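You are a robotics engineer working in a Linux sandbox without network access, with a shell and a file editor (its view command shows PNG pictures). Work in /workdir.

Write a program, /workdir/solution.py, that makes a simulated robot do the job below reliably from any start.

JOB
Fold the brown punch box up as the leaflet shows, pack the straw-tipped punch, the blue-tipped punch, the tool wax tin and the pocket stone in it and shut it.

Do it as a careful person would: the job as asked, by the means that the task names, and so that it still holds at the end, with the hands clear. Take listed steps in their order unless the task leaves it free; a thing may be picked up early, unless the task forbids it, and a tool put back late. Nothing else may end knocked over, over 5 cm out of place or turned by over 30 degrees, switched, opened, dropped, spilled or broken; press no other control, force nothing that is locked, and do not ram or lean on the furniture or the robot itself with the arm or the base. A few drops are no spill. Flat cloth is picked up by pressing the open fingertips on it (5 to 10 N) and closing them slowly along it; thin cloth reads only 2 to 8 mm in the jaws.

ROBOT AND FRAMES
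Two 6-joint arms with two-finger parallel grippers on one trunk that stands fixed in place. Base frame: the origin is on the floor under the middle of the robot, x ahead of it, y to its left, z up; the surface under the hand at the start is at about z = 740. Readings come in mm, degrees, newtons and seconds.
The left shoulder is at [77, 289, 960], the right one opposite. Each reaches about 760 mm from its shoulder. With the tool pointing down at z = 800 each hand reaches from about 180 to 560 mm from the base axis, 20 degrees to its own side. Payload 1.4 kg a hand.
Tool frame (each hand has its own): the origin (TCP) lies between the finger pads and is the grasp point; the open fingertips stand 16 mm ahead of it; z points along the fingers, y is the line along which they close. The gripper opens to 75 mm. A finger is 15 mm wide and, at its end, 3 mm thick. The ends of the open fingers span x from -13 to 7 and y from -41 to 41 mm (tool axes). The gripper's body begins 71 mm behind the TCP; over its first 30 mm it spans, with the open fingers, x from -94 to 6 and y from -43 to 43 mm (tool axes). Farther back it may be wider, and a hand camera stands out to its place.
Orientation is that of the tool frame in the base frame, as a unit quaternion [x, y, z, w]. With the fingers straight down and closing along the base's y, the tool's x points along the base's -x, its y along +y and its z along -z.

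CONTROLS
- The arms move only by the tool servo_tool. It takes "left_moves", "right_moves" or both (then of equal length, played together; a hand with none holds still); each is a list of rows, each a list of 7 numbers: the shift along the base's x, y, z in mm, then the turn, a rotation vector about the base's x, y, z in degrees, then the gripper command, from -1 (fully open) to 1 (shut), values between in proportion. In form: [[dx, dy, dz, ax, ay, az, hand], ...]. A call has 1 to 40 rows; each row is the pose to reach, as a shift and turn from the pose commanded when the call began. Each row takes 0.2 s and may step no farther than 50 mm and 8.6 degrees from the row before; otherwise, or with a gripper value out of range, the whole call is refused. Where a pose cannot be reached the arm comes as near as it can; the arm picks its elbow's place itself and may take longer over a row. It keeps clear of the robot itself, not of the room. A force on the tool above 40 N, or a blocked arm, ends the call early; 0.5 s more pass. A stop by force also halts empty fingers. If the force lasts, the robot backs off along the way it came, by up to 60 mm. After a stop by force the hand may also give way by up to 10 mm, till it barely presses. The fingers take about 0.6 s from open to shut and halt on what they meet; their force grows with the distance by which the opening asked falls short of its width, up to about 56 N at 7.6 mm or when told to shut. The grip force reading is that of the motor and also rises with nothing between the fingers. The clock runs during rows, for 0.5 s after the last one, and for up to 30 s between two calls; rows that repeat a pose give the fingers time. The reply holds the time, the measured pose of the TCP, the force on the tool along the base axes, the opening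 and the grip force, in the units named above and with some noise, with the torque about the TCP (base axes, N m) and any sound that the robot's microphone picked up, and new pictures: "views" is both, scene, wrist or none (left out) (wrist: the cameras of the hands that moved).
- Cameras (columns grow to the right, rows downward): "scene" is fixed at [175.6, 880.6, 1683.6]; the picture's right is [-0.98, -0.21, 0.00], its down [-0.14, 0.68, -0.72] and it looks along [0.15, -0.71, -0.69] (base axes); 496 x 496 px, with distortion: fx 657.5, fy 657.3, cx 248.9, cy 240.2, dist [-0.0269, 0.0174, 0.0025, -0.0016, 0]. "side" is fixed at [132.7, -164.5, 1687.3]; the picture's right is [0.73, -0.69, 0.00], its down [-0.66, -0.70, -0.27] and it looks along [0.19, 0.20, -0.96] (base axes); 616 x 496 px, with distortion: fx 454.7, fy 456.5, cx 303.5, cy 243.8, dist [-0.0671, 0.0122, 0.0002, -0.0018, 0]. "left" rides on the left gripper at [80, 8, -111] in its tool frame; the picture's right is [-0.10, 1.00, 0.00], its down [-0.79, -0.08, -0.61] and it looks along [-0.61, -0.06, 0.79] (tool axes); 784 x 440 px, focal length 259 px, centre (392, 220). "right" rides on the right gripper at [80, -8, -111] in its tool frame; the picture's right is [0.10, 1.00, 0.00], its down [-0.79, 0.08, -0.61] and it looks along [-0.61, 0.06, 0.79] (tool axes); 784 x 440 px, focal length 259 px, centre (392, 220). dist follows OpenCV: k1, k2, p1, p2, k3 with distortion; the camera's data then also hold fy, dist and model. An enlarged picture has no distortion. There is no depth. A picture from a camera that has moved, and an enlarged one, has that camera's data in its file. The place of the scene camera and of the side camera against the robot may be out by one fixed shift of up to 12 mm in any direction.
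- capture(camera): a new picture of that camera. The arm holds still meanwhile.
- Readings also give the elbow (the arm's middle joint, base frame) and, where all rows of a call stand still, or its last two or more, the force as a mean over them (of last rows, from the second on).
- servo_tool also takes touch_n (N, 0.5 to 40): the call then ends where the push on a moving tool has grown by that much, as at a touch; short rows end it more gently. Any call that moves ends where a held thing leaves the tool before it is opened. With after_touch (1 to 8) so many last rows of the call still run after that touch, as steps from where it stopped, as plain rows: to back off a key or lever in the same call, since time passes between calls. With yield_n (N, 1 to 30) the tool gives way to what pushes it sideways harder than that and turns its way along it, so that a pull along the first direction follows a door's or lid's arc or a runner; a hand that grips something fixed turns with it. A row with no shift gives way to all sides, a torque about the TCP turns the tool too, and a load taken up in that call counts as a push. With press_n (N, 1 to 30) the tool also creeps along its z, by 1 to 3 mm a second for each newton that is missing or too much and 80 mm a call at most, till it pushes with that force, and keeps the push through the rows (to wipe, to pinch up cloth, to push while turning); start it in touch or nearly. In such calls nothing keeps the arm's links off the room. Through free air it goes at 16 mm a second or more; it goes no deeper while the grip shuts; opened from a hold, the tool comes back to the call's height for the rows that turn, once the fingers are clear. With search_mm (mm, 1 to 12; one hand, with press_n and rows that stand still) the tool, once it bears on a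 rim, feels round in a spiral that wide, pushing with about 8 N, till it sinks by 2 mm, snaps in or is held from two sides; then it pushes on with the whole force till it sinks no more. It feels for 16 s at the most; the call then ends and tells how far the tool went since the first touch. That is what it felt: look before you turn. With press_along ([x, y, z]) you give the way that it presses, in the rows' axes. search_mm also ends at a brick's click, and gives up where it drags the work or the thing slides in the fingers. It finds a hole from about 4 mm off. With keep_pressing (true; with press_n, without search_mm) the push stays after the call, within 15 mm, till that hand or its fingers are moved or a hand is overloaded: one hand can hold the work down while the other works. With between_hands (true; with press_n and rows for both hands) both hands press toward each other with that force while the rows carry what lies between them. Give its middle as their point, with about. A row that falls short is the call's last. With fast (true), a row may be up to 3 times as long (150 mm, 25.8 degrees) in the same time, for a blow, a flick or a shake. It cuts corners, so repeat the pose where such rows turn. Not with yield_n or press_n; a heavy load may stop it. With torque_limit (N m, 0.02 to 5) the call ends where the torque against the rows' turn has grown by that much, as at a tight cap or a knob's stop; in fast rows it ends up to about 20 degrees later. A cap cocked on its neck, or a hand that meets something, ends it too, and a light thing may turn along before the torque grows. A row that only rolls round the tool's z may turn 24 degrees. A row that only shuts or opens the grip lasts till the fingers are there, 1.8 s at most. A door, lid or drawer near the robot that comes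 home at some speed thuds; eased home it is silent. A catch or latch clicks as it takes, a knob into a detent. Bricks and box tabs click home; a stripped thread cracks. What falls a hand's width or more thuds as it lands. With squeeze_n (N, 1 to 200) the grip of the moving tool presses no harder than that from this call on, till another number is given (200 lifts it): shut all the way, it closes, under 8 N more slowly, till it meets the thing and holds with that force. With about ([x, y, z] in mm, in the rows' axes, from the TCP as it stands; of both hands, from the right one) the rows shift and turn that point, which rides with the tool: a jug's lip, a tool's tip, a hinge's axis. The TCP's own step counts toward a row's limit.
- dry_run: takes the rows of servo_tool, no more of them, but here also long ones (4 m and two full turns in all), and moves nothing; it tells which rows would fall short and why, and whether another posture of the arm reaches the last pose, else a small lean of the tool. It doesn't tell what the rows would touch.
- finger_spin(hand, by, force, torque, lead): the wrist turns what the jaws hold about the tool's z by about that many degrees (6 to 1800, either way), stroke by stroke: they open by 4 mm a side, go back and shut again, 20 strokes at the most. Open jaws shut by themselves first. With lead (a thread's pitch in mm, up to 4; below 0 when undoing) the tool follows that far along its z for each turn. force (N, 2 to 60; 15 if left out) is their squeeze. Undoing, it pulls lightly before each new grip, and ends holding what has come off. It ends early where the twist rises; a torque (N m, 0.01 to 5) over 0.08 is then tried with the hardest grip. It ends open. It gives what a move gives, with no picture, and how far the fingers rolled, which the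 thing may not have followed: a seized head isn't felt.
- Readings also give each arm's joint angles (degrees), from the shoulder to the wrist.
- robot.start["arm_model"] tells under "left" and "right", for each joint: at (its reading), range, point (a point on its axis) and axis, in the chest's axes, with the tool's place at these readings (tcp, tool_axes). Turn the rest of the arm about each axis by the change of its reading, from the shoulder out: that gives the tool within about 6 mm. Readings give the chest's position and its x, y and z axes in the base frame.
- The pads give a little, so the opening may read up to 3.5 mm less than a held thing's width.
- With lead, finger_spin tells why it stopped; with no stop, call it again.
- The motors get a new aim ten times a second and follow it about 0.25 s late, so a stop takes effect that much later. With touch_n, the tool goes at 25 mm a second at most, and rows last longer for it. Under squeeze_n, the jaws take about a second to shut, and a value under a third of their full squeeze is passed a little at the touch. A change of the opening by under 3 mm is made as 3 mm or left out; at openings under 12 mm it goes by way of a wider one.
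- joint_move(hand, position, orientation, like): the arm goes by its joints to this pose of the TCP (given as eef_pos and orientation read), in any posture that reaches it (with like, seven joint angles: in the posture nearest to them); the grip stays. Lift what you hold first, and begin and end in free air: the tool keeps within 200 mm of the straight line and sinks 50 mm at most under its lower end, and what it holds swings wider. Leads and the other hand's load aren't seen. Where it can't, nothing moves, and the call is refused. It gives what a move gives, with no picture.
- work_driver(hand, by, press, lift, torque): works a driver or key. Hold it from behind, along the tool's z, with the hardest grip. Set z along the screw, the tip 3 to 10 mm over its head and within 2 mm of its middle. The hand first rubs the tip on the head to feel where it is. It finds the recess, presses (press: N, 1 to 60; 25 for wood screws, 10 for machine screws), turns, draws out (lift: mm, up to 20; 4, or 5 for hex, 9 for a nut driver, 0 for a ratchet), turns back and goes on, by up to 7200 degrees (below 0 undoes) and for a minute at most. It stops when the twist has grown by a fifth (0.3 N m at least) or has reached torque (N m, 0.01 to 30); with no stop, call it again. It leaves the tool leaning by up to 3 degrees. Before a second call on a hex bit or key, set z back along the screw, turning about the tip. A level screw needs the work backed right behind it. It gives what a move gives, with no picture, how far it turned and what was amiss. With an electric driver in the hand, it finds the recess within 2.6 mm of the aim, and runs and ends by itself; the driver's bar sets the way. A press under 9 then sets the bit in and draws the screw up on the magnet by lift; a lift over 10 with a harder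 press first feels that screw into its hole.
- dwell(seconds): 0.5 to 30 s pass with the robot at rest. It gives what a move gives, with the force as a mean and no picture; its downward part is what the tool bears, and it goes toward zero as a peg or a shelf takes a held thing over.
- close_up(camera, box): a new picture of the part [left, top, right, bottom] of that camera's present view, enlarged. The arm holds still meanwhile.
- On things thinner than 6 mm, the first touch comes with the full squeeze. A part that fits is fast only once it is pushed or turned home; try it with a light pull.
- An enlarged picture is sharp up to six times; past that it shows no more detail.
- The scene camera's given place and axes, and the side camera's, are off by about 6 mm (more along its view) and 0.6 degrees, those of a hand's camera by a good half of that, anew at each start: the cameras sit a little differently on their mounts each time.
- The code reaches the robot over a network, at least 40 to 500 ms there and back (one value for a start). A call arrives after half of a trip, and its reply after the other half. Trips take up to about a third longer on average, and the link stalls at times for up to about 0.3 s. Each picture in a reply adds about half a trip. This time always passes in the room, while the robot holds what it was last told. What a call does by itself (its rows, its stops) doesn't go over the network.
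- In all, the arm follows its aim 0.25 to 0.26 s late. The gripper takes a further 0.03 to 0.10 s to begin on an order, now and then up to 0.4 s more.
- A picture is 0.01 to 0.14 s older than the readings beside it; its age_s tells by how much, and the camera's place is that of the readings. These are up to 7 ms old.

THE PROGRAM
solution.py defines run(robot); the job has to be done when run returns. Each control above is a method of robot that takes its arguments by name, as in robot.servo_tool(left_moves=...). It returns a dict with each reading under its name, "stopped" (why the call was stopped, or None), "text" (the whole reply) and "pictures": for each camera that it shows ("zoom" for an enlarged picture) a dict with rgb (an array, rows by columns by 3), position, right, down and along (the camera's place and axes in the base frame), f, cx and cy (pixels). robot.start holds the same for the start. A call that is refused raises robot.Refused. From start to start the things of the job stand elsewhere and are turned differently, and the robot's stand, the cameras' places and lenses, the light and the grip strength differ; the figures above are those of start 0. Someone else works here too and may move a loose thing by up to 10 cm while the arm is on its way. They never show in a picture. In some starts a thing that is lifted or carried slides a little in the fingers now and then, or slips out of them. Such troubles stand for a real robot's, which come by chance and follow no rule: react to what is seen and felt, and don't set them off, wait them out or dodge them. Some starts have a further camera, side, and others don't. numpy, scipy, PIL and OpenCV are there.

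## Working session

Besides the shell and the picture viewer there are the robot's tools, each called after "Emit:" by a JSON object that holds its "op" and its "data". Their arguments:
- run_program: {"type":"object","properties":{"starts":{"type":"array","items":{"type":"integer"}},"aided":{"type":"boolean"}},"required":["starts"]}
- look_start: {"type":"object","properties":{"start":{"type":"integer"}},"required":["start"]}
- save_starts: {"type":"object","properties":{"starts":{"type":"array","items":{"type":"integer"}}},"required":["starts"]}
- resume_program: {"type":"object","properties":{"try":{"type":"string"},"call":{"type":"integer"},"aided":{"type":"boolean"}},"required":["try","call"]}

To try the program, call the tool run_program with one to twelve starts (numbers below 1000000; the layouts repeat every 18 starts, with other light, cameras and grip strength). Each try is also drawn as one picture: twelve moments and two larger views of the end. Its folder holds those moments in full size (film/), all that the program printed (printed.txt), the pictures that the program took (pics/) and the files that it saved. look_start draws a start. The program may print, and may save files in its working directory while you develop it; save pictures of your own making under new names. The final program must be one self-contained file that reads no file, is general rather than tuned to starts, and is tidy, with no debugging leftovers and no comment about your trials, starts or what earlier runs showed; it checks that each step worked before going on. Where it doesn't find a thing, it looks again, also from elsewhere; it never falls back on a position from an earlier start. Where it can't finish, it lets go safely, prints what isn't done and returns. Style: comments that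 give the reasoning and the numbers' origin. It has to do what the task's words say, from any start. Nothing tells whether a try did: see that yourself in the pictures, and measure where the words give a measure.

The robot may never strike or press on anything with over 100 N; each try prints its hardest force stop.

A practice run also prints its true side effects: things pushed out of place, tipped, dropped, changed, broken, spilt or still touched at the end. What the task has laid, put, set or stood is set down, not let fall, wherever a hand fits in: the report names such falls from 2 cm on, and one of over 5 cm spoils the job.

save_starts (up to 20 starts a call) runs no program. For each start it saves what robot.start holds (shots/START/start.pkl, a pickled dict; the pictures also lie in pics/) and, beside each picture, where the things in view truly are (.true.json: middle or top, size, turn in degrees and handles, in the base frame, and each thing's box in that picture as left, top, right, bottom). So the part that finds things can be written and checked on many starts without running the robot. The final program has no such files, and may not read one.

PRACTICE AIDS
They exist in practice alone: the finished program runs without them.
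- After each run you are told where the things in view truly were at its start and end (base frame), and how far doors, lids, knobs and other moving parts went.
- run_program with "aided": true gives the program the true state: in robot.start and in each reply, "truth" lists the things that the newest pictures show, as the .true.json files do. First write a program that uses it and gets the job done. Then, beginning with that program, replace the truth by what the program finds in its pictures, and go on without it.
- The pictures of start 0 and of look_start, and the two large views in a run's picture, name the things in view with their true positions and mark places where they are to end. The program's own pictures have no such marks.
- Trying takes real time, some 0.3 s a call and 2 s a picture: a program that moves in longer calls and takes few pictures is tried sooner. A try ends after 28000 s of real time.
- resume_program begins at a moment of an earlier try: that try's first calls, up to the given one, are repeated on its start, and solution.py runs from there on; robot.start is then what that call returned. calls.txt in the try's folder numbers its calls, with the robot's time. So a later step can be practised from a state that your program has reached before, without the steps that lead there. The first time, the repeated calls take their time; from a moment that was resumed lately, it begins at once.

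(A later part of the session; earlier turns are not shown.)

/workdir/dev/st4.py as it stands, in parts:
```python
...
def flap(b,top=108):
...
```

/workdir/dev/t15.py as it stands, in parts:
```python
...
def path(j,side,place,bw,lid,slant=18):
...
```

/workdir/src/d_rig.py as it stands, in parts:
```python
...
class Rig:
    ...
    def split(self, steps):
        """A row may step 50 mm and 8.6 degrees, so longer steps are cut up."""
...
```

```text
truly, at the end (base frame, mm): brown punch box middle [388.0, -53.0, 741.0], turned -2.0 degrees; straw-tipped punch middle [389.0, -4.0, 752.0], turned 2.0 degrees; brown punch box inside top [388.0, -51.0, 743.0], turned -2.0 degrees; blue-tipped punch middle [391.0, -32.0, 751.0], turned -14.0 degrees; tool wax tin middle [352.0, -71.0, 752.0], turned 34.0 degrees; pocket stone middle [412.0, -84.0, 751.0], turned -2.0 degrees; brown punch box wall top middle [385.0, -114.0, 787.0], turned to 82.9 degrees (shut 90.0, open 0.0); brown punch box front wall middle [385.0, -117.0, 764.0], turned to 89.4 degrees (shut 90.0, open 0.0); brown punch box inner wall middle [385.0, -110.0, 765.0], turned to 96.2 degrees (shut 90.0, open 0.0); brown punch box lid flap middle [386.0, -106.0, 762.0], turned to 83.7 degrees (shut 90.0, open 0.0); brown punch box right front ear middle [433.0, -116.0, 764.0], turned to 89.6 degrees (shut 90.0, open 0.0); brown punch box left front ear middle [337.0, -112.0, 764.0], turned to 89.6 degrees (shut 90.0, open 0.0); brown punch box back wall middle [390.0, 12.0, 764.0], turned to 87.4 degrees (shut 90.0, open 0.0); brown punch box lid middle [388.0, -46.0, 783.0], turned to 95.8 degrees (shut 90.0, open 0.0); brown punch box left back ear middle [339.0, 10.0, 764.0], turned to 89.4 degrees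 (shut 90.0, open 0.0); brown punch box right back ear middle [441.0, 6.0, 764.0], turned to 89.4 degrees (shut 90.0, open 0.0)
truly, parts that move: brown punch box right front ear turns from 90 (shut) to 0 (open) degrees: -0 at the start, -71.6 to 146.6 on the way, 89.6 at the end; brown punch box inner wall turns from 90 (shut) to 0 (open) degrees: 0 at the start, 0 to 110.5 on the way, 96.2 at the end; brown punch box wall top turns from 90 (shut) to 0 (open) degrees: -0 at the start, -0 to 98.3 on the way, 82.9 at the end; brown punch box front wall turns from 90 (shut) to 0 (open) degrees: -0 at the start, -0 to 90.5 on the way, 89.4 at the end; brown punch box left front ear turns from 90 (shut) to 0 (open) degrees: -0 at the start, -75.2 to 144.9 on the way, 89.6 at the end; brown punch box left side turns from 90 (shut) to 0 (open) degrees: -0 at the start, -0 to 159.7 on the way, 90 at the end; brown punch box right side turns from 90 (shut) to 0 (open) degrees: -0 at the start, -0 to 158.7 on the way, 89.9 at the end; brown punch box left back ear turns from 90 (shut) to 0 (open) degrees: 0 at the start, -75.1 to 163.1 on the way, 89.4 at the end
The box is folded, packed and shut.

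start 120007: the program ran to its end; ended at 1281 s after 689 calls; force stops 0; side effects: none; picture: runs/109_start120007/film.png
truly, at the start (base frame, mm): brown punch box middle [443.0, -48.0, 741.0], turned 121.0 degrees; straw-tipped punch middle [244.0, 222.0, 749.0], turned -102.0 degrees; brown punch box inside top [441.0, -49.0, 743.0], turned 121.0 degrees; blue-tipped punch middle [465.0, 229.0, 748.0], turned -28.0 degrees; tool wax tin middle [358.0, -374.0, 749.0], turned 83.0 degrees; pocket stone middle [450.0, -241.0, 748.0], turned -89.0 degrees; brown punch box left lid wing middle [341.0, -212.0, 741.0], turned to 0.0 degrees (shut 90.0, open 0.0); brown punch box left back ear middle [419.0, -177.0, 741.0], turned to 0.0 degrees (shut 90.0, open 0.0); brown punch box lid middle [298.0, -134.0, 741.0], turned to -0.0 degrees (shut 90.0, open 0.0); brown punch box right side middle [392.0, 37.0, 741.0], turned to -0.0 degrees (shut 90.0, open 0.0); brown punch box back wall middle [368.0, -93.0, 741.0], turned to -0.0 degrees (shut 90.0, open 0.0); brown punch box right back ear middle [318.0, -7.0, 741.0], turned to 0.0 degrees (shut 90.0, open 0.0); brown punch box lid flap middle [232.0, -174.0, 741.0], turned to 0.0 degrees (shut 90.0, open 0.0); brown punch box right front ear middle [469.0, 82.0, 741.0], turned to -0.0 degrees (shut 90.0, open 0.0); brown punch box left side middle [493.0, -134.0, 741.0], turned to -0.0 degrees (shut 90.0, open 0.0); brown punch box right lid wing middle [250.0, -60.0, 741.0], turned to 0.0 degrees (shut 90.0, open 0.0)
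truly, at the end (base frame, mm): brown punch box middle [397.0, -49.0, 741.0], turned -1.0 degrees; straw-tipped punch middle [398.0, -4.0, 752.0], turned 176.0 degrees; brown punch box inside top [397.0, -47.0, 743.0], turned -1.0 degrees; tool wax tin middle [361.0, -68.0, 752.0], turned 143.0 degrees; pocket stone middle [418.0, -79.0, 751.0], turned -1.0 degrees; brown punch box wall top middle [396.0, -110.0, 787.0], turned to 82.7 degrees (shut 90.0, open 0.0); brown punch box front wall middle [395.0, -113.0, 764.0], turned to 89.4 degrees (shut 90.0, open 0.0); brown punch box inner wall middle [396.0, -106.0, 765.0], turned to 96.3 degrees (shut 90.0, open 0.0); brown punch box lid flap middle [396.0, -102.0, 762.0], turned to 83.7 degrees (shut 90.0, open 0.0); brown punch box left front ear middle [348.0, -109.0, 764.0], turned to 89.6 degrees (shut 90.0, open 0.0); brown punch box back wall middle [398.0, 16.0, 764.0], turned to 87.4 degrees (shut 90.0, open 0.0); brown punch box lid middle [397.0, -42.0, 783.0], turned to 95.8 degrees (shut 90.0, open 0.0); brown punch box left back ear middle [348.0, 13.0, 764.0], turned to 89.4 degrees (shut 90.0, open 0.0); brown punch box right back ear middle [449.0, 11.0, 764.0], turned to 89.4 degrees (shut 90.0, open 0.0); brown punch box right side middle [473.0, -51.0, 764.0], turned to 90.4 degrees (shut 90.0, open 0.0); brown punch box left side middle [321.0, -47.0, 764.0], turned to 90.5 degrees (shut 90.0, open 0.0)
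truly, parts that move: brown punch box left lid wing turns from 90 (shut) to 0 (open) degrees: 0 at the start, -0.2 to 161 on the way, 88.8 at the end; brown punch box left back ear turns from 90 (shut) to 0 (open) degrees: 0 at the start, -60.8 to 170.1 on the way, 89.4 at the end; brown punch box lid turns from 90 (shut) to 0 (open) degrees: -0 at the start, -0.1 to 95.8 on the way, 95.8 at the end; brown punch box right side turns from 90 (shut) to 0 (open) degrees: -0 at the start, -0 to 158.7 on the way, 90.4 at the end; brown punch box back wall turns from 90 (shut) to 0 (open) degrees: -0 at the start, -0.6 to 91.1 on the way, 87.4 at the end; brown punch box right back ear turns from 90 (shut) to 0 (open) degrees: 0 at the start, -71.6 to 171.4 on the way, 89.4 at the end; brown punch box lid flap turns from 90 (shut) to 0 (open) degrees: 0 at the start, -15.8 to 123.9 on the way, 83.7 at the end; brown punch box right front ear turns from 90 (shut) to 0 (open) degrees: -0 at the start, -71.6 to 145.4 on the way, 89.6 at the end
The box is folded, packed and shut.

start 340009: the program ran to its end; ended at 1061 s after 563 calls; force stops 0; side effects: none; picture: runs/109_start340009/film.png
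truly, at the start (base frame, mm): brown punch box middle [479.0, 54.0, 741.0], turned -52.0 degrees; straw-tipped punch middle [531.0, 363.0, 749.0], turned -4.0 degrees; brown punch box inside top [480.0, 55.0, 743.0], turned -52.0 degrees; blue-tipped punch middle [424.0, 263.0, 748.0], turned 74.0 degrees; tool wax tin middle [476.0, -187.0, 749.0], turned 72.0 degrees; pocket stone middle [674.0, -196.0, 748.0], turned -16.0 degrees; brown punch box inner wall middle [370.0, -32.0, 741.0], turned to 0.0 degrees (shut 90.0, open 0.0); brown punch box wall top middle [390.0, -16.0, 741.0], turned to -0.0 degrees (shut 90.0, open 0.0); brown punch box left front ear middle [348.0, 76.0, 741.0], turned to -0.0 degrees (shut 90.0, open 0.0); brown punch box front wall middle [411.0, 0.0, 741.0], turned to -0.0 degrees (shut 90.0, open 0.0); brown punch box left side middle [418.0, 132.0, 741.0], turned to -0.0 degrees (shut 90.0, open 0.0); brown punch box right front ear middle [470.0, -79.0, 741.0], turned to -0.0 degrees (shut 90.0, open 0.0); brown punch box left back ear middle [486.0, 185.0, 741.0], turned to 0.0 degrees (shut 90.0, open 0.0); brown punch box right side middle [540.0, -25.0, 741.0], turned to -0.0 degrees (shut 90.0, open 0.0); brown punch box back wall middle [547.0, 107.0, 741.0], turned to -0.0 degrees (shut 90.0, open 0.0); brown punch box left lid wing middle [559.0, 229.0, 741.0], turned to 0.0 degrees (shut 90.0, open 0.0)
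truly, at the end (base frame, mm): brown punch box middle [391.0, -47.0, 741.0], turned -1.0 degrees; straw-tipped punch middle [393.0, 2.0, 752.0], turned 0.0 degrees; brown punch box inside top [391.0, -45.0, 743.0], turned -1.0 degrees; blue-tipped punch middle [392.0, -24.0, 751.0], turned -11.0 degrees; tool wax tin middle [356.0, -64.0, 752.0], turned 131.0 degrees; pocket stone middle [412.0, -74.0, 751.0], turned -2.0 degrees; brown punch box wall top middle [390.0, -108.0, 787.0], turned to 83.6 degrees (shut 90.0, open 0.0); brown punch box front wall middle [390.0, -111.0, 764.0], turned to 89.4 degrees (shut 90.0, open 0.0); brown punch box inner wall middle [390.0, -104.0, 765.0], turned to 95.5 degrees (shut 90.0, open 0.0); brown punch box lid flap middle [390.0, -100.0, 762.0], turned to 83.7 degrees (shut 90.0, open 0.0); brown punch box right front ear middle [438.0, -109.0, 764.0], turned to 89.6 degrees (shut 90.0, open 0.0); brown punch box left front ear middle [342.0, -107.0, 764.0], turned to 89.6 degrees (shut 90.0, open 0.0); brown punch box back wall middle [393.0, 18.0, 764.0], turned to 87.4 degrees (shut 90.0, open 0.0); brown punch box lid middle [392.0, -40.0, 783.0], turned to 95.8 degrees (shut 90.0, open 0.0); brown punch box left back ear middle [342.0, 15.0, 764.0], turned to 89.4 degrees (shut 90.0, open 0.0); brown punch box right back ear middle [444.0, 13.0, 764.0], turned to 89.4 degrees (shut 90.0, open 0.0)
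truly, parts that move: brown punch box inner wall turns from 90 (shut) to 0 (open) degrees: 0 at the start, 0 to 110.4 on the way, 95.5 at the end; brown punch box wall top turns from 90 (shut) to 0 (open) degrees: -0 at the start, -0 to 98.3 on the way, 83.6 at the end; brown punch box left front ear turns from 90 (shut) to 0 (open) degrees: -0 at the start, -71.3 to 146.9 on the way, 89.6 at the end; brown punch box front wall turns from 90 (shut) to 0 (open) degrees: -0 at the start, -0.5 to 90.6 on the way, 89.4 at the end; brown punch box left side turns from 90 (shut) to 0 (open) degrees: -0 at the start, -0 to 158.6 on the way, 89.9 at the end; brown punch box right front ear turns from 90 (shut) to 0 (open) degrees: -0 at the start, -71.9 to 145.6 on the way, 89.6 at the end; brown punch box left back ear turns from 90 (shut) to 0 (open) degrees: 0 at the start, -71.2 to 170 on the way, 89.4 at the end; brown punch box right side turns from 90 (shut) to 0 (open) degrees: -0 at the start, -0 to 158.7 on the way, 90 at the end
The box is folded, packed and shut.

start 560018: the program ran to its end; ended at 1060 s after 589 calls; force stops 0; side effects: none; picture: runs/109_start560018/film.png
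truly, at the start (base frame, mm): brown punch box middle [408.0, -72.0, 741.0], turned -94.0 degrees; straw-tipped punch middle [448.0, 144.0, 749.0], turned -144.0 degrees; brown punch box inside top [409.0, -72.0, 743.0], turned -94.0 degrees; blue-tipped punch middle [622.0, 100.0, 748.0], turned 5.0 degrees; tool wax tin middle [414.0, -290.0, 749.0], turned -63.0 degrees; pocket stone middle [538.0, -364.0, 748.0], turned 60.0 degrees; brown punch box right front ear middle [312.0, -165.0, 741.0], turned to -0.0 degrees (shut 90.0, open 0.0); brown punch box right side middle [401.0, -171.0, 741.0], turned to -0.0 degrees (shut 90.0, open 0.0); brown punch box front wall middle [321.0, -66.0, 741.0], turned to -0.0 degrees (shut 90.0, open 0.0); brown punch box wall top middle [295.0, -64.0, 741.0], turned to -0.0 degrees (shut 90.0, open 0.0); brown punch box right back ear middle [487.0, -176.0, 741.0], turned to 0.0 degrees (shut 90.0, open 0.0); brown punch box inner wall middle [270.0, -62.0, 741.0], turned to -0.0 degrees (shut 90.0, open 0.0); brown punch box back wall middle [494.0, -78.0, 741.0], turned to -0.0 degrees (shut 90.0, open 0.0); folded blue t-shirt middle [540.0, 508.0, 769.0], turned -89.0 degrees; brown punch box right lid wing middle [572.0, -172.0, 741.0], turned to 0.0 degrees (shut 90.0, open 0.0); folded blue t-shirt middle [536.0, 498.0, 749.0], turned -91.0 degrees
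truly, at the end (base frame, mm): brown punch box middle [391.0, -51.0, 741.0], turned -2.0 degrees; straw-tipped punch middle [391.0, -2.0, 752.0], turned 174.0 degrees; brown punch box inside top [391.0, -49.0, 743.0], turned -2.0 degrees; blue-tipped punch middle [393.0, -30.0, 751.0], turned 172.0 degrees; tool wax tin middle [352.0, -69.0, 752.0], turned -5.0 degrees; pocket stone middle [415.0, -79.0, 751.0], turned 178.0 degrees; brown punch box wall top middle [389.0, -112.0, 787.0], turned to 83.2 degrees (shut 90.0, open 0.0); brown punch box front wall middle [389.0, -115.0, 764.0], turned to 89.4 degrees (shut 90.0, open 0.0); brown punch box inner wall middle [389.0, -108.0, 765.0], turned to 95.8 degrees (shut 90.0, open 0.0); brown punch box lid flap middle [389.0, -103.0, 762.0], turned to 83.7 degrees (shut 90.0, open 0.0); brown punch box right front ear middle [436.0, -113.0, 764.0], turned to 89.6 degrees (shut 90.0, open 0.0); brown punch box left front ear middle [341.0, -110.0, 764.0], turned to 89.6 degrees (shut 90.0, open 0.0); brown punch box back wall middle [393.0, 15.0, 764.0], turned to 87.4 degrees (shut 90.0, open 0.0); brown punch box lid middle [391.0, -43.0, 783.0], turned to 95.8 degrees (shut 90.0, open 0.0); brown punch box left back ear middle [342.0, 12.0, 764.0], turned to 89.4 degrees (shut 90.0, open 0.0); brown punch box right back ear middle [443.0, 9.0, 764.0], turned to 89.4 degrees (shut 90.0, open 0.0)
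truly, parts that move: brown punch box right front ear turns from 90 (shut) to 0 (open) degrees: -0 at the start, -64 to 146 on the way, 89.6 at the end; brown punch box right side turns from 90 (shut) to 0 (open) degrees: -0 at the start, -0 to 156.7 on the way, 90.5 at the end; brown punch box front wall turns from 90 (shut) to 0 (open) degrees: -0 at the start, -0.1 to 90.7 on the way, 89.4 at the end; brown punch box wall top turns from 90 (shut) to 0 (open) degrees: -0 at the start, -0 to 98.3 on the way, 83.2 at the end; brown punch box right back ear turns from 90 (shut) to 0 (open) degrees: 0 at the start, -63.9 to 162.1 on the way, 89.4 at the end; brown punch box inner wall turns from 90 (shut) to 0 (open) degrees: -0 at the start, -0 to 110.8 on the way, 95.8 at the end; brown punch box back wall turns from 90 (shut) to 0 (open) degrees: -0 at the start, -0.8 to 91 on the way, 87.4 at the end; brown punch box right lid wing turns from 90 (shut) to 0 (open) degrees: 0 at the start, -0.2 to 158.1 on the way, 87.7 at the end
The box is folded, packed and shut.

start 780020: the program ran to its end; ended at 1312 s after 730 calls; force stops 0; side effects: none; picture: runs/109_start780020/film.png
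truly, at the start (base frame, mm): brown punch box middle [432.0, 108.0, 741.0], turned 109.0 degrees; straw-tipped punch middle [285.0, 329.0, 749.0], turned 34.0 degrees; brown punch box inside top [430.0, 108.0, 743.0], turned 109.0 degrees; blue-tipped punch middle [279.0, 236.0, 748.0], turned -18.0 degrees; tool wax tin middle [378.0, -185.0, 749.0], turned -155.0 degrees; pocket stone middle [458.0, -149.0, 748.0], turned -146.0 degrees; brown punch box left lid wing middle [300.0, -32.0, 741.0], turned to 0.0 degrees (shut 90.0, open 0.0); brown punch box lid middle [273.0, 52.0, 741.0], turned to -0.0 degrees (shut 90.0, open 0.0); brown punch box lid flap middle [201.0, 27.0, 741.0], turned to 0.0 degrees (shut 90.0, open 0.0); brown punch box right side middle [399.0, 202.0, 741.0], turned to -0.0 degrees (shut 90.0, open 0.0); brown punch box right back ear middle [318.0, 173.0, 741.0], turned to 0.0 degrees (shut 90.0, open 0.0); brown punch box left back ear middle [384.0, -14.0, 741.0], turned to 0.0 degrees (shut 90.0, open 0.0); brown punch box back wall middle [350.0, 80.0, 741.0], turned to -0.0 degrees (shut 90.0, open 0.0); brown punch box right front ear middle [483.0, 231.0, 741.0], turned to -0.0 degrees (shut 90.0, open 0.0); brown punch box right lid wing middle [241.0, 135.0, 741.0], turned to 0.0 degrees (shut 90.0, open 0.0); brown punch box left side middle [465.0, 15.0, 741.0], turned to -0.0 degrees (shut 90.0, open 0.0)
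truly, at the end (base frame, mm): brown punch box middle [391.0, -46.0, 741.0], turned -2.0 degrees; straw-tipped punch middle [398.0, 2.0, 752.0], turned -2.0 degrees; brown punch box inside top [391.0, -45.0, 743.0], turned -2.0 degrees; blue-tipped punch middle [393.0, -25.0, 751.0], turned -16.0 degrees; tool wax tin middle [353.0, -72.0, 752.0], turned -96.0 degrees; pocket stone middle [413.0, -77.0, 751.0], turned -2.0 degrees; brown punch box wall top middle [389.0, -107.0, 787.0], turned to 83.5 degrees (shut 90.0, open 0.0); brown punch box front wall middle [389.0, -111.0, 764.0], turned to 89.4 degrees (shut 90.0, open 0.0); brown punch box inner wall middle [389.0, -104.0, 765.0], turned to 95.5 degrees (shut 90.0, open 0.0); brown punch box lid flap middle [389.0, -99.0, 762.0], turned to 83.8 degrees (shut 90.0, open 0.0); brown punch box right front ear middle [437.0, -109.0, 764.0], turned to 89.6 degrees (shut 90.0, open 0.0); brown punch box left front ear middle [341.0, -106.0, 764.0], turned to 89.6 degrees (shut 90.0, open 0.0); brown punch box back wall middle [393.0, 19.0, 764.0], turned to 87.4 degrees (shut 90.0, open 0.0); brown punch box lid middle [391.0, -39.0, 783.0], turned to 95.8 degrees (shut 90.0, open 0.0); brown punch box left back ear middle [342.0, 16.0, 764.0], turned to 89.4 degrees (shut 90.0, open 0.0); brown punch box right back ear middle [444.0, 13.0, 764.0], turned to 89.4 degrees (shut 90.0, open 0.0)
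truly, parts that move: brown punch box left lid wing turns from 90 (shut) to 0 (open) degrees: 0 at the start, -0.2 to 159.7 on the way, 88 at the end; brown punch box lid turns from 90 (shut) to 0 (open) degrees: -0 at the start, -1.2 to 95.8 on the way, 95.8 at the end; brown punch box lid flap turns from 90 (shut) to 0 (open) degrees: 0 at the start, -15.7 to 129.6 on the way, 83.8 at the end; brown punch box right side turns from 90 (shut) to 0 (open) degrees: -0 at the start, -0.1 to 159.2 on the way, 90.3 at the end; brown punch box right back ear turns from 90 (shut) to 0 (open) degrees: 0 at the start, -73.3 to 170.8 on the way, 89.4 at the end; brown punch box left back ear turns from 90 (shut) to 0 (open) degrees: 0 at the start, -72.5 to 171.4 on the way, 89.4 at the end; brown punch box back wall turns from 90 (shut) to 0 (open) degrees: -0 at the start, -0.6 to 91.4 on the way, 87.4 at the end; brown punch box right front ear turns from 90 (shut) to 0 (open) degrees: -0 at the start, -73.4 to 145.7 on the way, 89.6 at the end
folding the flap: the fingers did not close on the card; trying again
folding the flap: the fingers did not close on the card; trying again
The box is folded, packed and shut.

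start 900009: the program ran to its end; ended at 1245 s after 627 calls; force stops 0; side effects: none; picture: runs/109_start900009/film.png
truly, at the start (base frame, mm): brown punch box middle [453.0, 1.0, 741.0], turned 81.0 degrees; straw-tipped punch middle [500.0, 252.0, 749.0], turned -103.0 degrees; brown punch box inside top [451.0, 1.0, 743.0], turned 81.0 degrees; blue-tipped punch middle [297.0, 197.0, 748.0], turned 41.0 degrees; tool wax tin middle [269.0, -198.0, 749.0], turned 26.0 degrees; pocket stone middle [450.0, -193.0, 748.0], turned 141.0 degrees; brown punch box right back ear middle [383.0, 112.0, 741.0], turned to 0.0 degrees (shut 90.0, open 0.0); brown punch box right lid wing middle [297.0, 114.0, 741.0], turned to 0.0 degrees (shut 90.0, open 0.0); brown punch box right side middle [468.0, 99.0, 741.0], turned to -0.0 degrees (shut 90.0, open 0.0); brown punch box lid middle [287.0, 26.0, 741.0], turned to -0.0 degrees (shut 90.0, open 0.0); brown punch box back wall middle [367.0, 14.0, 741.0], turned to -0.0 degrees (shut 90.0, open 0.0); brown punch box lid flap middle [211.0, 38.0, 741.0], turned to -0.0 degrees (shut 90.0, open 0.0); brown punch box right front ear middle [556.0, 85.0, 741.0], turned to -0.0 degrees (shut 90.0, open 0.0); brown punch box left lid wing middle [271.0, -61.0, 741.0], turned to 0.0 degrees (shut 90.0, open 0.0); brown punch box left back ear middle [353.0, -84.0, 741.0], turned to 0.0 degrees (shut 90.0, open 0.0); brown punch box front wall middle [539.0, -12.0, 741.0], turned to -0.0 degrees (shut 90.0, open 0.0)
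truly, at the end (base frame, mm): brown punch box middle [382.0, -47.0, 741.0], turned -1.0 degrees; straw-tipped punch middle [388.0, 0.0, 752.0], turned -2.0 degrees; brown punch box inside top [382.0, -45.0, 743.0], turned -1.0 degrees; blue-tipped punch middle [382.0, -25.0, 751.0], turned -14.0 degrees; tool wax tin middle [345.0, -66.0, 752.0], turned 84.0 degrees; pocket stone middle [405.0, -75.0, 751.0], turned 178.0 degrees; brown punch box wall top middle [380.0, -108.0, 787.0], turned to 83.7 degrees (shut 90.0, open 0.0); brown punch box front wall middle [380.0, -111.0, 764.0], turned to 89.4 degrees (shut 90.0, open 0.0); brown punch box inner wall middle [380.0, -104.0, 765.0], turned to 95.4 degrees (shut 90.0, open 0.0); brown punch box lid flap middle [381.0, -100.0, 762.0], turned to 83.9 degrees (shut 90.0, open 0.0); brown punch box right front ear middle [428.0, -109.0, 764.0], turned to 89.6 degrees (shut 90.0, open 0.0); brown punch box left front ear middle [332.0, -107.0, 764.0], turned to 89.6 degrees (shut 90.0, open 0.0); brown punch box back wall middle [383.0, 18.0, 764.0], turned to 87.4 degrees (shut 90.0, open 0.0); brown punch box lid middle [382.0, -40.0, 783.0], turned to 95.7 degrees (shut 90.0, open 0.0); brown punch box left back ear middle [332.0, 15.0, 764.0], turned to 89.4 degrees (shut 90.0, open 0.0); brown punch box right back ear middle [434.0, 13.0, 764.0], turned to 89.4 degrees (shut 90.0, open 0.0)
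truly, parts that move: brown punch box right back ear turns from 90 (shut) to 0 (open) degrees: 0 at the start, -73.8 to 171.8 on the way, 89.4 at the end; brown punch box right lid wing turns from 90 (shut) to 0 (open) degrees: 0 at the start, -0.4 to 158.2 on the way, 87.7 at the end; brown punch box right side turns from 90 (shut) to 0 (open) degrees: -0 at the start, -0 to 159.3 on the way, 90.2 at the end; brown punch box lid turns from 90 (shut) to 0 (open) degrees: -0 at the start, -0 to 95.7 on the way, 95.7 at the end; brown punch box back wall turns from 90 (shut) to 0 (open) degrees: -0 at the start, -0.5 to 91.1 on the way, 87.4 at the end; brown punch box lid flap turns from 90 (shut) to 0 (open) degrees: -0 at the start, -16 to 123.3 on the way, 83.9 at the end; brown punch box right front ear turns from 90 (shut) to 0 (open) degrees: -0 at the start, -73.8 to 147.1 on the way, 89.6 at the end; brown punch box left lid wing turns from 90 (shut) to 0 (open) degrees: 0 at the start, 0 to 160.2 on the way, 88.6 at the end
The box is folded, packed and shut.

start 990017: the program ran to its end; ended at 1301 s after 654 calls; force stops 0; side effects: none; picture: runs/109_start990017/film.png
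truly, at the start (base frame, mm): brown punch box middle [391.0, 21.0, 741.0], turned 80.0 degrees; straw-tipped punch middle [244.0, 219.0, 749.0], turned -109.0 degrees; brown punch box inside top [389.0, 22.0, 743.0], turned 80.0 degrees; blue-tipped punch middle [487.0, 304.0, 748.0], turned -128.0 degrees; tool wax tin middle [250.0, -133.0, 749.0], turned -96.0 degrees; pocket stone middle [332.0, -217.0, 748.0], turned 40.0 degrees; brown punch box left back ear middle [289.0, -61.0, 741.0], turned to 0.0 degrees (shut 90.0, open 0.0); brown punch box left lid wing middle [207.0, -36.0, 741.0], turned to 0.0 degrees (shut 90.0, open 0.0); brown punch box back wall middle [305.0, 36.0, 741.0], turned to -0.0 degrees (shut 90.0, open 0.0); brown punch box left side middle [373.0, -76.0, 741.0], turned to -0.0 degrees (shut 90.0, open 0.0); brown punch box lid middle [225.0, 51.0, 741.0], turned to -0.0 degrees (shut 90.0, open 0.0); brown punch box right lid wing middle [238.0, 138.0, 741.0], turned to 0.0 degrees (shut 90.0, open 0.0); brown punch box right back ear middle [323.0, 134.0, 741.0], turned to 0.0 degrees (shut 90.0, open 0.0); brown punch box lid flap middle [149.0, 64.0, 741.0], turned to -0.0 degrees (shut 90.0, open 0.0); brown punch box right side middle [408.0, 119.0, 741.0], turned to -0.0 degrees (shut 90.0, open 0.0); brown punch box left front ear middle [461.0, -92.0, 741.0], turned to -0.0 degrees (shut 90.0, open 0.0)
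truly, at the end (base frame, mm): brown punch box middle [386.0, -44.0, 741.0], turned -1.0 degrees; straw-tipped punch middle [389.0, 1.0, 752.0], turned 178.0 degrees; brown punch box inside top [386.0, -42.0, 743.0], turned -1.0 degrees; blue-tipped punch middle [390.0, -22.0, 751.0], turned -13.0 degrees; tool wax tin middle [344.0, -62.0, 752.0], turned -38.0 degrees; pocket stone middle [411.0, -73.0, 751.0], turned 179.0 degrees; brown punch box wall top middle [385.0, -105.0, 787.0], turned to 85.7 degrees (shut 90.0, open 0.0); brown punch box front wall middle [385.0, -108.0, 764.0], turned to 89.4 degrees (shut 90.0, open 0.0); brown punch box inner wall middle [385.0, -101.0, 765.0], turned to 93.4 degrees (shut 90.0, open 0.0); brown punch box lid flap middle [385.0, -96.0, 764.0], turned to 85.0 degrees (shut 90.0, open 0.0); brown punch box right front ear middle [433.0, -106.0, 764.0], turned to 89.6 degrees (shut 90.0, open 0.0); brown punch box left front ear middle [337.0, -104.0, 764.0], turned to 89.6 degrees (shut 90.0, open 0.0); brown punch box back wall middle [388.0, 21.0, 764.0], turned to 87.3 degrees (shut 90.0, open 0.0); brown punch box lid middle [386.0, -37.0, 784.0], turned to 94.6 degrees (shut 90.0, open 0.0); brown punch box left back ear middle [336.0, 18.0, 764.0], turned to 89.4 degrees (shut 90.0, open 0.0); brown punch box right back ear middle [439.0, 16.0, 764.0], turned to 89.4 degrees (shut 90.0, open 0.0)
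truly, parts that move: brown punch box left back ear turns from 90 (shut) to 0 (open) degrees: 0 at the start, -73 to 171.4 on the way, 89.4 at the end; brown punch box left lid wing turns from 90 (shut) to 0 (open) degrees: 0 at the start, -0.1 to 160.5 on the way, 88.5 at the end; brown punch box back wall turns from 90 (shut) to 0 (open) degrees: -0 at the start, -1.2 to 91 on the way, 87.3 at the end; brown punch box left side turns from 90 (shut) to 0 (open) degrees: -0 at the start, -0.1 to 159.1 on the way, 89.3 at the end; brown punch box lid turns from 90 (shut) to 0 (open) degrees: -0 at the start, -0 to 94.6 on the way, 94.6 at the end; brown punch box right lid wing turns from 90 (shut) to 0 (open) degrees: 0 at the start, -0.4 to 160 on the way, 88.4 at the end; brown punch box right back ear turns from 90 (shut) to 0 (open) degrees: 0 at the start, -72.5 to 154.4 on the way, 89.4 at the end; brown punch box lid flap turns from 90 (shut) to 0 (open) degrees: -0 at the start, -16.4 to 119.3 on the way, 85 at the end
The box is folded, packed and shut.
```

```bash
cd /workdir && python3 - <<'EOF'
import glob,os
r='runs/109_start780020'
L=[l.split() for l in open(r+'/calls.txt')]
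print(' '.join(f"{l[0]}:{l[1]}{'' if l[3]=='servo_tool' else l[3][0].upper()}" for l in L[470:610]))
fs=sorted(glob.glob(r+'/pics/*.png'))
print(' '.join(os.path.basename(f)[:-4] for f in fs[-75:-25]))
EOF
```

```text
471:903.3 472:904.3 473:905.4 474:905.5C 475:907.8 476:910.9 477:912.1 478:913.1 479:915.0 480:916.0 481:917.6 482:919.4 483:922.9 484:923.9 485:925.0 486:925.0C 487:925.4C 488:930.5 489:931.6 490:933.8 491:934.8 492:934.9C 493:937.2 494:939.4 495:941.0 496:942.0 497:943.6 498:945.2 499:947.7 500:948.7 501:949.7 502:949.8C 503:950.0C 504:953.0 505:954.0 506:957.5 507:958.3J 508:959.3 509:960.3 510:960.4C 511:962.7 512:965.5 513:966.7 514:967.8 515:968.7 516:970.3 517:972.1 518:975.6 519:976.6 520:977.6 521:977.8C 522:978.0C 523:982.8 524:985.2 525:986.2 526:987.3 527:987.4C 528:989.6 529:991.8 530:993.6 531:994.6 532:996.2 533:997.8 534:1000.2 535:1001.3 536:1001.4C 537:1001.6C 538:1004.5 539:1005.5 540:1006.5 541:1010.0 542:1011.0 543:1012.0 544:1012.1C 545:1014.4 546:1017.8 547:1023.2 548:1026.6 549:1027.6 550:1029.2 551:1030.9 552:1033.9 553:1035.0 554:1036.0 555:1036.1C 556:1036.3C 557:1042.0 558:1043.0 559:1045.7 560:1046.7 561:1047.7 562:1047.8C 563:1050.1 564:1052.3 565:1056.5 566:1057.5 567:1059.1 568:1060.7 569:1064.6 570:1065.6 571:1066.6 572:1066.7C 573:1066.9C 574:1069.6 575:1073.1 576:1074.1 577:1074.2C 578:1075.8 579:1076.8 580:1077.0C 581:1078.5 582:1081.5 583:1082.8 584:1088.1 585:1090.8 586:1091.8 587:1092.8 588:1092.9C 589:1094.7 590:1096.1 591:1097.1 592:1098.8 593:1100.4 594:1100.5C 595:1104.5 596:1105.6 597:1106.6 598:1106.7C 599:1106.8C 600:1109.4 601:1110.4 602:1111.4 603:1114.9 604:1115.9 605:1116.9 606:1117.0C 607:1118.5 608:1119.5 609:1119.7C 610:1121.0
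342_right 352_left 353_right 356_left 375_left 376_right 384_left 396_left 417_left 418_right 420_right 428_left 442_left 443_right 447_right 455_left 471_left 472_right 475_right 483_left 498_left 499_right 504_right 515_left 516_right 523_right 535_left 536_right 542_right 552_left 553_right 560_right 571_left 572_right 578_right 587_left 588_right 595_right 606_left 607_right 614_right 624_left 625_right 629_left 632_left 640_left 647_left 651_left 652_right 659_left
```

```bash
cd /workdir && python3 - <<'EOF'
import glob,cv2,numpy as np,os
r='runs/109_start780020/pics/'
names=['535_left','536_right','542_right','552_left','553_right','560_right','571_left','572_right','578_right']
ims=[]
for n in names:
    im=cv2.imread(r+n+'.png')
    im=cv2.resize(im[:400,100:700],None,fx=0.75,fy=0.75,interpolation=cv2.INTER_AREA)
    im=np.clip(im.astype(float)*1.3,0,255).astype(np.uint8)
    cv2.putText(im,n,(5,16),0,0.5,(0,0,255),1); ims.append(im)
cv2.imwrite('/tmp/flap.png',np.vstack([np.hstack(ims[i:i+3]) for i in range(0,9,3)]))
EOF
```

```text
(no output)
```

View /tmp/flap.png

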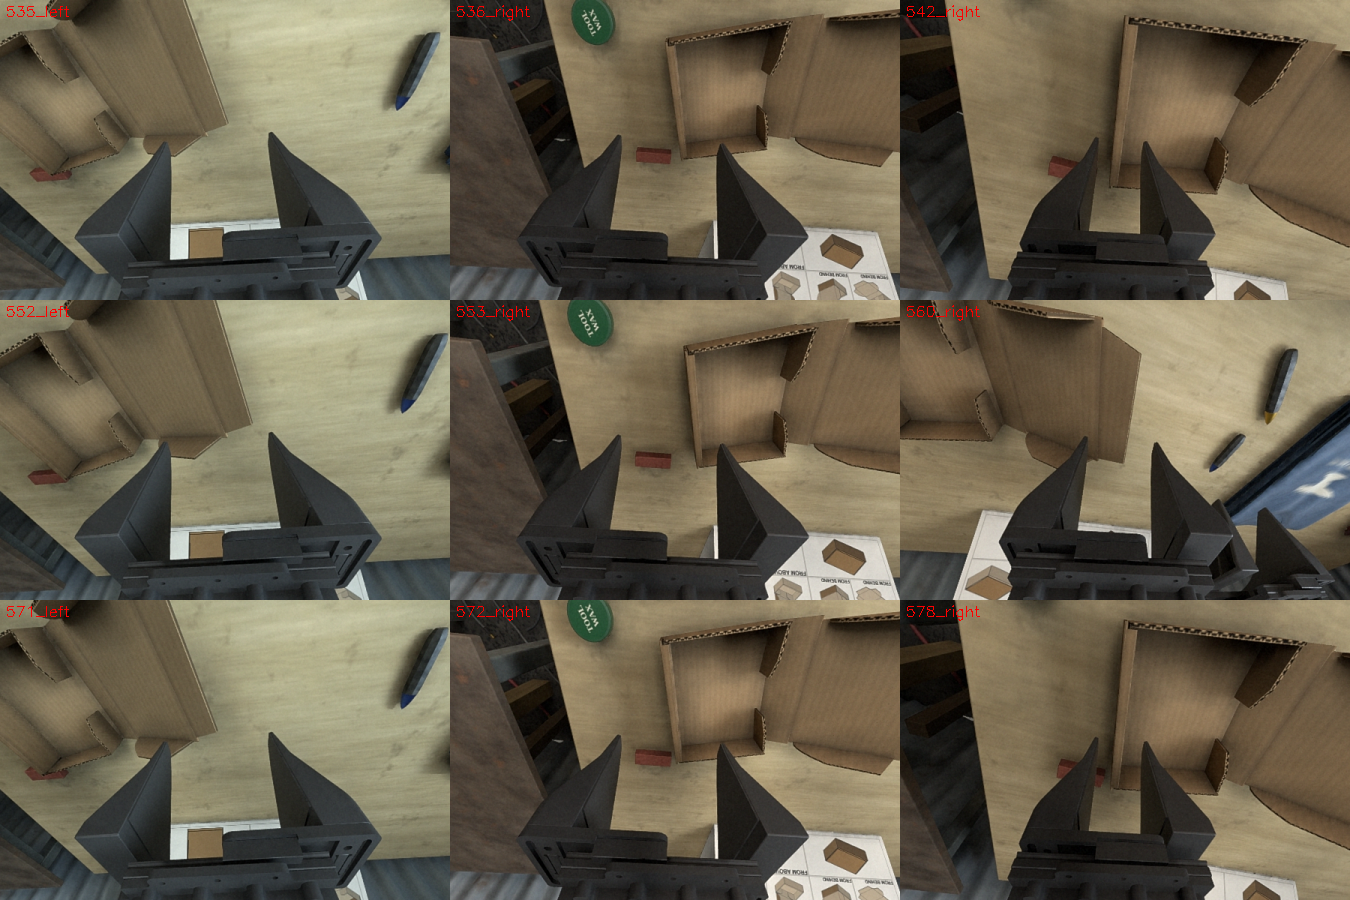

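```bash
cd /workdir && cmp solution.py dev/cand_104.py && cat > solution.py <<'EOF'
def run(robot):
    s = robot.start
    print(s["text"][:900])
    for k in range(3):
        r = robot.dwell(seconds=1)
        print(r["right_opening"], r["right_gripper_force"], r["right_eef_pos"])
    for c in ("right", "left", "scene"):
        robot.capture(camera=c)
EOF
```

```text
(no output)
```

Emit:
{"op": "resume_program", "data": {"try": "109_start780020", "call": 476}}

```text
start 780020: the program ran to its end; ended at 916 s after 6 calls; force stops 0; side effects: punch box flap is still touched; picture: runs/110_start780020/film.png
truly, at the start (base frame, mm): brown punch box middle [432.0, 108.0, 741.0], turned 109.0 degrees; straw-tipped punch middle [285.0, 329.0, 749.0], turned 34.0 degrees; brown punch box inside top [430.0, 108.0, 743.0], turned 109.0 degrees; blue-tipped punch middle [279.0, 236.0, 748.0], turned -18.0 degrees; tool wax tin middle [378.0, -185.0, 749.0], turned -155.0 degrees; pocket stone middle [458.0, -149.0, 748.0], turned -146.0 degrees; brown punch box left lid wing middle [300.0, -32.0, 741.0], turned to 0.0 degrees (shut 90.0, open 0.0); brown punch box lid middle [273.0, 52.0, 741.0], turned to -0.0 degrees (shut 90.0, open 0.0); brown punch box lid flap middle [201.0, 27.0, 741.0], turned to 0.0 degrees (shut 90.0, open 0.0); brown punch box right side middle [399.0, 202.0, 741.0], turned to -0.0 degrees (shut 90.0, open 0.0); brown punch box right back ear middle [318.0, 173.0, 741.0], turned to 0.0 degrees (shut 90.0, open 0.0); brown punch box left back ear middle [384.0, -14.0, 741.0], turned to 0.0 degrees (shut 90.0, open 0.0); brown punch box back wall middle [350.0, 80.0, 741.0], turned to -0.0 degrees (shut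 90.0, open 0.0); brown punch box right front ear middle [483.0, 231.0, 741.0], turned to -0.0 degrees (shut 90.0, open 0.0); brown punch box right lid wing middle [241.0, 135.0, 741.0], turned to 0.0 degrees (shut 90.0, open 0.0); brown punch box left side middle [465.0, 15.0, 741.0], turned to -0.0 degrees (shut 90.0, open 0.0)
truly, at the end (base frame, mm): brown punch box middle [401.0, -147.0, 744.0], turned 13.0 degrees; straw-tipped punch middle [285.0, 329.0, 749.0], turned 34.0 degrees; brown punch box inside top [401.0, -146.0, 745.0], turned 13.0 degrees; blue-tipped punch middle [411.0, 337.0, 748.0], turned 0.0 degrees; tool wax tin middle [331.0, -312.0, 749.0], turned -155.0 degrees; pocket stone middle [515.0, -238.0, 748.0], turned -90.0 degrees; brown punch box lid flap middle [352.0, 66.0, 834.0], turned to 6.7 degrees (shut 90.0, open 0.0); brown punch box lid middle [366.0, 3.0, 794.0], turned to -1.0 degrees (shut 90.0, open 0.0); brown punch box left lid wing middle [297.0, -20.0, 810.0], turned to 88.6 degrees (shut 90.0, open 0.0); brown punch box right lid wing middle [438.0, 13.0, 810.0], turned to 87.9 degrees (shut 90.0, open 0.0); brown punch box back wall middle [382.0, -66.0, 753.0], turned to 33.2 degrees (shut 90.0, open 0.0); brown punch box left back ear middle [338.0, -102.0, 764.0], turned to 96.6 degrees (shut 90.0, open 0.0); brown punch box right back ear middle [437.0, -78.0, 764.0], turned to 95.9 degrees (shut 90.0, open 0.0); brown punch box left side middle [326.0, -164.0, 767.0], turned to 90.2 degrees (shut 90.0, open 0.0); brown punch box right side middle [475.0, -129.0, 767.0], turned to 90.4 degrees (shut 90.0, open 0.0); brown punch box wall top middle [414.0, -205.0, 792.0], turned to 83.6 degrees (shut 90.0, open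 0.0)
truly, parts that move: brown punch box left lid wing turns from 90 (shut) to 0 (open) degrees: 0 at the start, -0.2 to 159.7 on the way, 88.6 at the end; brown punch box lid turns from 90 (shut) to 0 (open) degrees: -0 at the start, -1 to 14.1 on the way, -1 at the end; brown punch box lid flap turns from 90 (shut) to 0 (open) degrees: 0 at the start, -15.7 to 6.7 on the way, 6.7 at the end; brown punch box right side turns from 90 (shut) to 0 (open) degrees: -0 at the start, -0.1 to 159.2 on the way, 90.4 at the end; brown punch box right back ear turns from 90 (shut) to 0 (open) degrees: 0 at the start, -73.3 to 170.8 on the way, 95.9 at the end; brown punch box left back ear turns from 90 (shut) to 0 (open) degrees: 0 at the start, -72.5 to 171.4 on the way, 96.6 at the end; brown punch box back wall turns from 90 (shut) to 0 (open) degrees: -0 at the start, -0.6 to 91.4 on the way, 33.2 at the end; brown punch box right front ear turns from 90 (shut) to 0 (open) degrees: -0 at the start, -73.4 to 145.7 on the way, 89.6 at the end
time_s: 910.9
left_eef_pos: [397.2, 260.3, 908.2]
left_orientation: [0.011, 1.0, -0.003, 0.004]
left_wrist_force: [0.7, -0.1, -0.3]
left_mean force: [-0.73, 0.2, -0.23]
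left_torque: [-0.01, -0.01, -0.02]
left_opening: 74.6
left_gripper_force: 0.1
left_joint angles: [5.9, 25.5, 0.0, 89.5, 64.4, 89.7, 4.7]
left_elbow: [193.0, 286.3, 1197.8]
right_eef_pos: [347.2, 74.8, 866.6]
right_orientation: [-0.085, 0.994, 0.066, 0.002]
right_wrist_force: [-0.6, -0.3, 0.2]
right_mean force: [-0.86, -1.11, -0.03]
right_torque: [0.0, -0.02, 0.01]
right_opening: 0.0
right_gripper_force: 29.7
right_joint angles: [47.4, 53.0, 0.0, 53.7, 67.9, 84.6, 37.9]
right_elbow: [216.0, -130.0, 1118.9]
right joints allow a turn about the tool's z of: [80.0, -160.0]
chest position: [-0.0, -0.1, 960.2]
chest axes: [[1.0, 0.0, 0.0], [0.0, 1.0, 0.0], [0.0, 0.0, 1.0]]
stopped in row 1 (right hand): the held thing left the t
0.0 29.8 [347.3, 74.7, 866.7]
0.0 29.2 [347.3, 74.8, 866.7]
0.0 30.3 [347.3, 74.8, 866.7]
```

```bash
cd /workdir && cp dev/cand_104.py solution.py && ls -d runs/11* && ls runs/110*/pics | tail
```

```text
runs/110_start780020
530_right.json
530_right.png
531_left.json
531_left.png
532_scene.json
532_scene.png
```

```bash
cd /workdir && python3 - <<'EOF'
import glob,cv2,numpy as np,os
r='runs/110_start780020/pics/'
a=cv2.imread('runs/109_start780020/pics/523_right.png')[:400,150:650]
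b=cv2.imread(r+'530_right.png')[:400,150:650]
c=cv2.imread(r+'531_left.png')[:400,50:550]
cv2.imwrite('/tmp/flap.png',np.clip(np.hstack([a,b,c])*1.3,0,255).astype(np.uint8))
EOF
ls runs | grep -v "^10[3-9]\|^11" | tail -30 | tr '\n' ' '; ls runs/*/log.txt | tail -5; sed -n 1,60p dev/wrap.py
```

```text
089_start36 089_start38 089_start39 089_start40 089_start41 089_start42 089_start43 089_start44 090_start41 091_start41 092_start41 093_start41 094_start45 094_start46 094_start47 094_start48 094_start49 094_start50 094_start51 094_start52 094_start53 094_start55 095_start48 096_start48 097_start48 098_start48 099_start48 100_start48 101_start48 102_start46 runs/098_start48/log.txt
runs/099_start48/log.txt
runs/100_start48/log.txt
runs/101_start48/log.txt
runs/102_start46/log.txt
"""Development harness: logs against the truth, saves views, and pickles the job for resuming."""
import sys,os,pickle,glob,time,traceback; sys.path[:0]=[os.path.dirname(os.path.abspath(__file__))] if os.path.exists(os.path.dirname(os.path.abspath(__file__))+'/j_job.py') else ['/workdir/src']
import j_job,g_bench,d_rig,h_carry
from j_job import *
np.set_printoptions(suppress=True,linewidth=200,precision=1)
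ALIAS={'lid flap':'flap','left lid wing':'left wing','right lid wing':'right wing'}
class D: truth=Box(); things={}; n=0; log=[]; cheat=True; aided=False; seen=set(); tilt=0; job=None; verbose=True; fresh=set(); trace=False; forces=False; prev=None
def short(n): return ''.join(w[0] for w in n.split())
def read(r):
    if r.get('truth'): D.fresh=set()
    for t in r.get('truth') or []:
        D.aided=True; n=t['name'].replace('brown punch box','').strip(); n=ALIAS.get(n,n)
        if n=='': D.truth=Box(np.array(t['centre'],float),wrap(t['yaw']+90),D.truth.angles); D.tilt=t['tilt']; D.fresh.add('base')
        elif n in NAMES: D.truth.angles[n]=t['now']; D.fresh.add(n)
        elif 'centre' in t: D.things[n]=t
def desc(b): return ' '.join(f'{short(n)}={a:.0f}' for n,a in b.angles.items() if abs(a)>.6)
_call=Rig.call
class Spy:
    def __init__(s,r): s.r=r; s.start=r.start; s.Refused=r.Refused
    def __getattr__(s,name):
        def f(**k):
            r=getattr(s.r,name)(**k); D.n+=1; read(r); D.last=r
            if 'left_eef_pos' in r: D.servo=r
            ex=[l for l in r['text'].split('\n') if l and not l.startswith(('left_','right_','chest','time','stop')) and 'joints allow' not in l and 'picture' not in l and '.png' not in l and l!='taken' and 'times;' not in l]
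            if name=='joint_move': print('  JM',D.n,k['hand'])
            if ex or r.get('stopped'): print('  !!',D.n,name,str(ex)[:260],r.get('stopped'))
            if D.forces and name=='servo_tool':
                fr=sys._getframe(1)
                while fr.f_code.co_filename.endswith('d_rig.py'): fr=fr.f_back
                print('    f',D.n,fr.f_code.co_name,fr.f_lineno,len(k.get('right_moves') or k.get('left_moves')),np.array(r['left_wrist_force']),np.array(r['right_wrist_force']),'o',r['right_opening'],'g',r['right_gripper_force'],np.array(r['right_eef_pos']),(r['stopped'] or '')[:20])
            if D.trace and name=='servo_tool':
                read(s.r.capture(camera=D.trace if isinstance(D.trace,str) else 'side')); D.n+=1
                fr=sys._getframe(1); 
                while fr.f_code.co_filename.endswith('d_rig.py'): fr=fr.f_back
                now=dict(D.truth.angles); pl=D.truth.place; pv=D.prev or ({k:0 for k in now},pl*0); ch=' '.join(f'{short(k)}={a:.0f}' for k,a in now.items() if abs(a-pv[0][k])>1.5)
                if ch or abs(wrap(pl-pv[1])).max()>1.5: print('    ~',D.n,fr.f_code.co_name,fr.f_lineno,pl if abs(wrap(pl-pv[1])).max()>1.5 else '',ch); D.prev=(now,pl)
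            return r
        return f
def key(r): return np.array([r['time_s'],r['left_eef_pos'][0],r['right_eef_pos'][0]])
def mark(job,tag):
    job.rig.call('dwell',seconds=.5); rb=job.rig.robot; job.rig.robot=None
    pickle.dump((job,D.truth,D.things,D.n),open('/workdir/dev/state2/%.1f_%.1f_%.1f.pkl'%tuple(key(D.last)),'wb')); job.rig.robot=rb; print('MARK',tag,'call',D.n,'t',D.last['time_s'])
def begin(robot):
    robot=Spy(robot)
    if robot.start['time_s']>0:
        f=min(glob.glob('/workdir/dev/state2/*.pkl'),key=lambda f:abs(np.array(os.path.basename(f)[:-4].split('_'),float)-key(robot.start)).sum())
        job,D.truth,D.things,D.n=pickle.load(open(f,'rb')); job.rig.robot=robot; D.aided='truth' in robot.start
        job.rig.fixed_cameras=[n for n in job.rig.table_colours if n not in HANDS]
        for a in job.arms.values(): a.asked=getattr(a,'asked',a.aim.opening); a.trim=getattr(a,'trim',np.zeros(6)); a.listed_joints=robot.start[a.hand+'_joint angles']
        if abs(np.array(os.path.basename(f)[:-4].split('_'),float)-key(robot.start)).sum()>.5:
            print('NO EXACT STATE',f)
            for a in job.arms.values(): a.read(robot.start); a.sliding*=0; a.anchor()
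            job.rig.call('capture',camera='scene'); job.rig.call('capture',camera='right'); job.box=Box(D.truth.centre-job.off,D.truth.yaw,D.truth.angles); job.unsure={}
    else: job=Job(robot); read(robot.start)
    D.job=job; return job
_anchor=Arm.anchor
def anchor(a):
    _anchor(a)
    if abs(a.trim).max()>2.2: print('  trim',D.n,a.hand,a.trim,a.joints)
Arm.anchor=anchor
```

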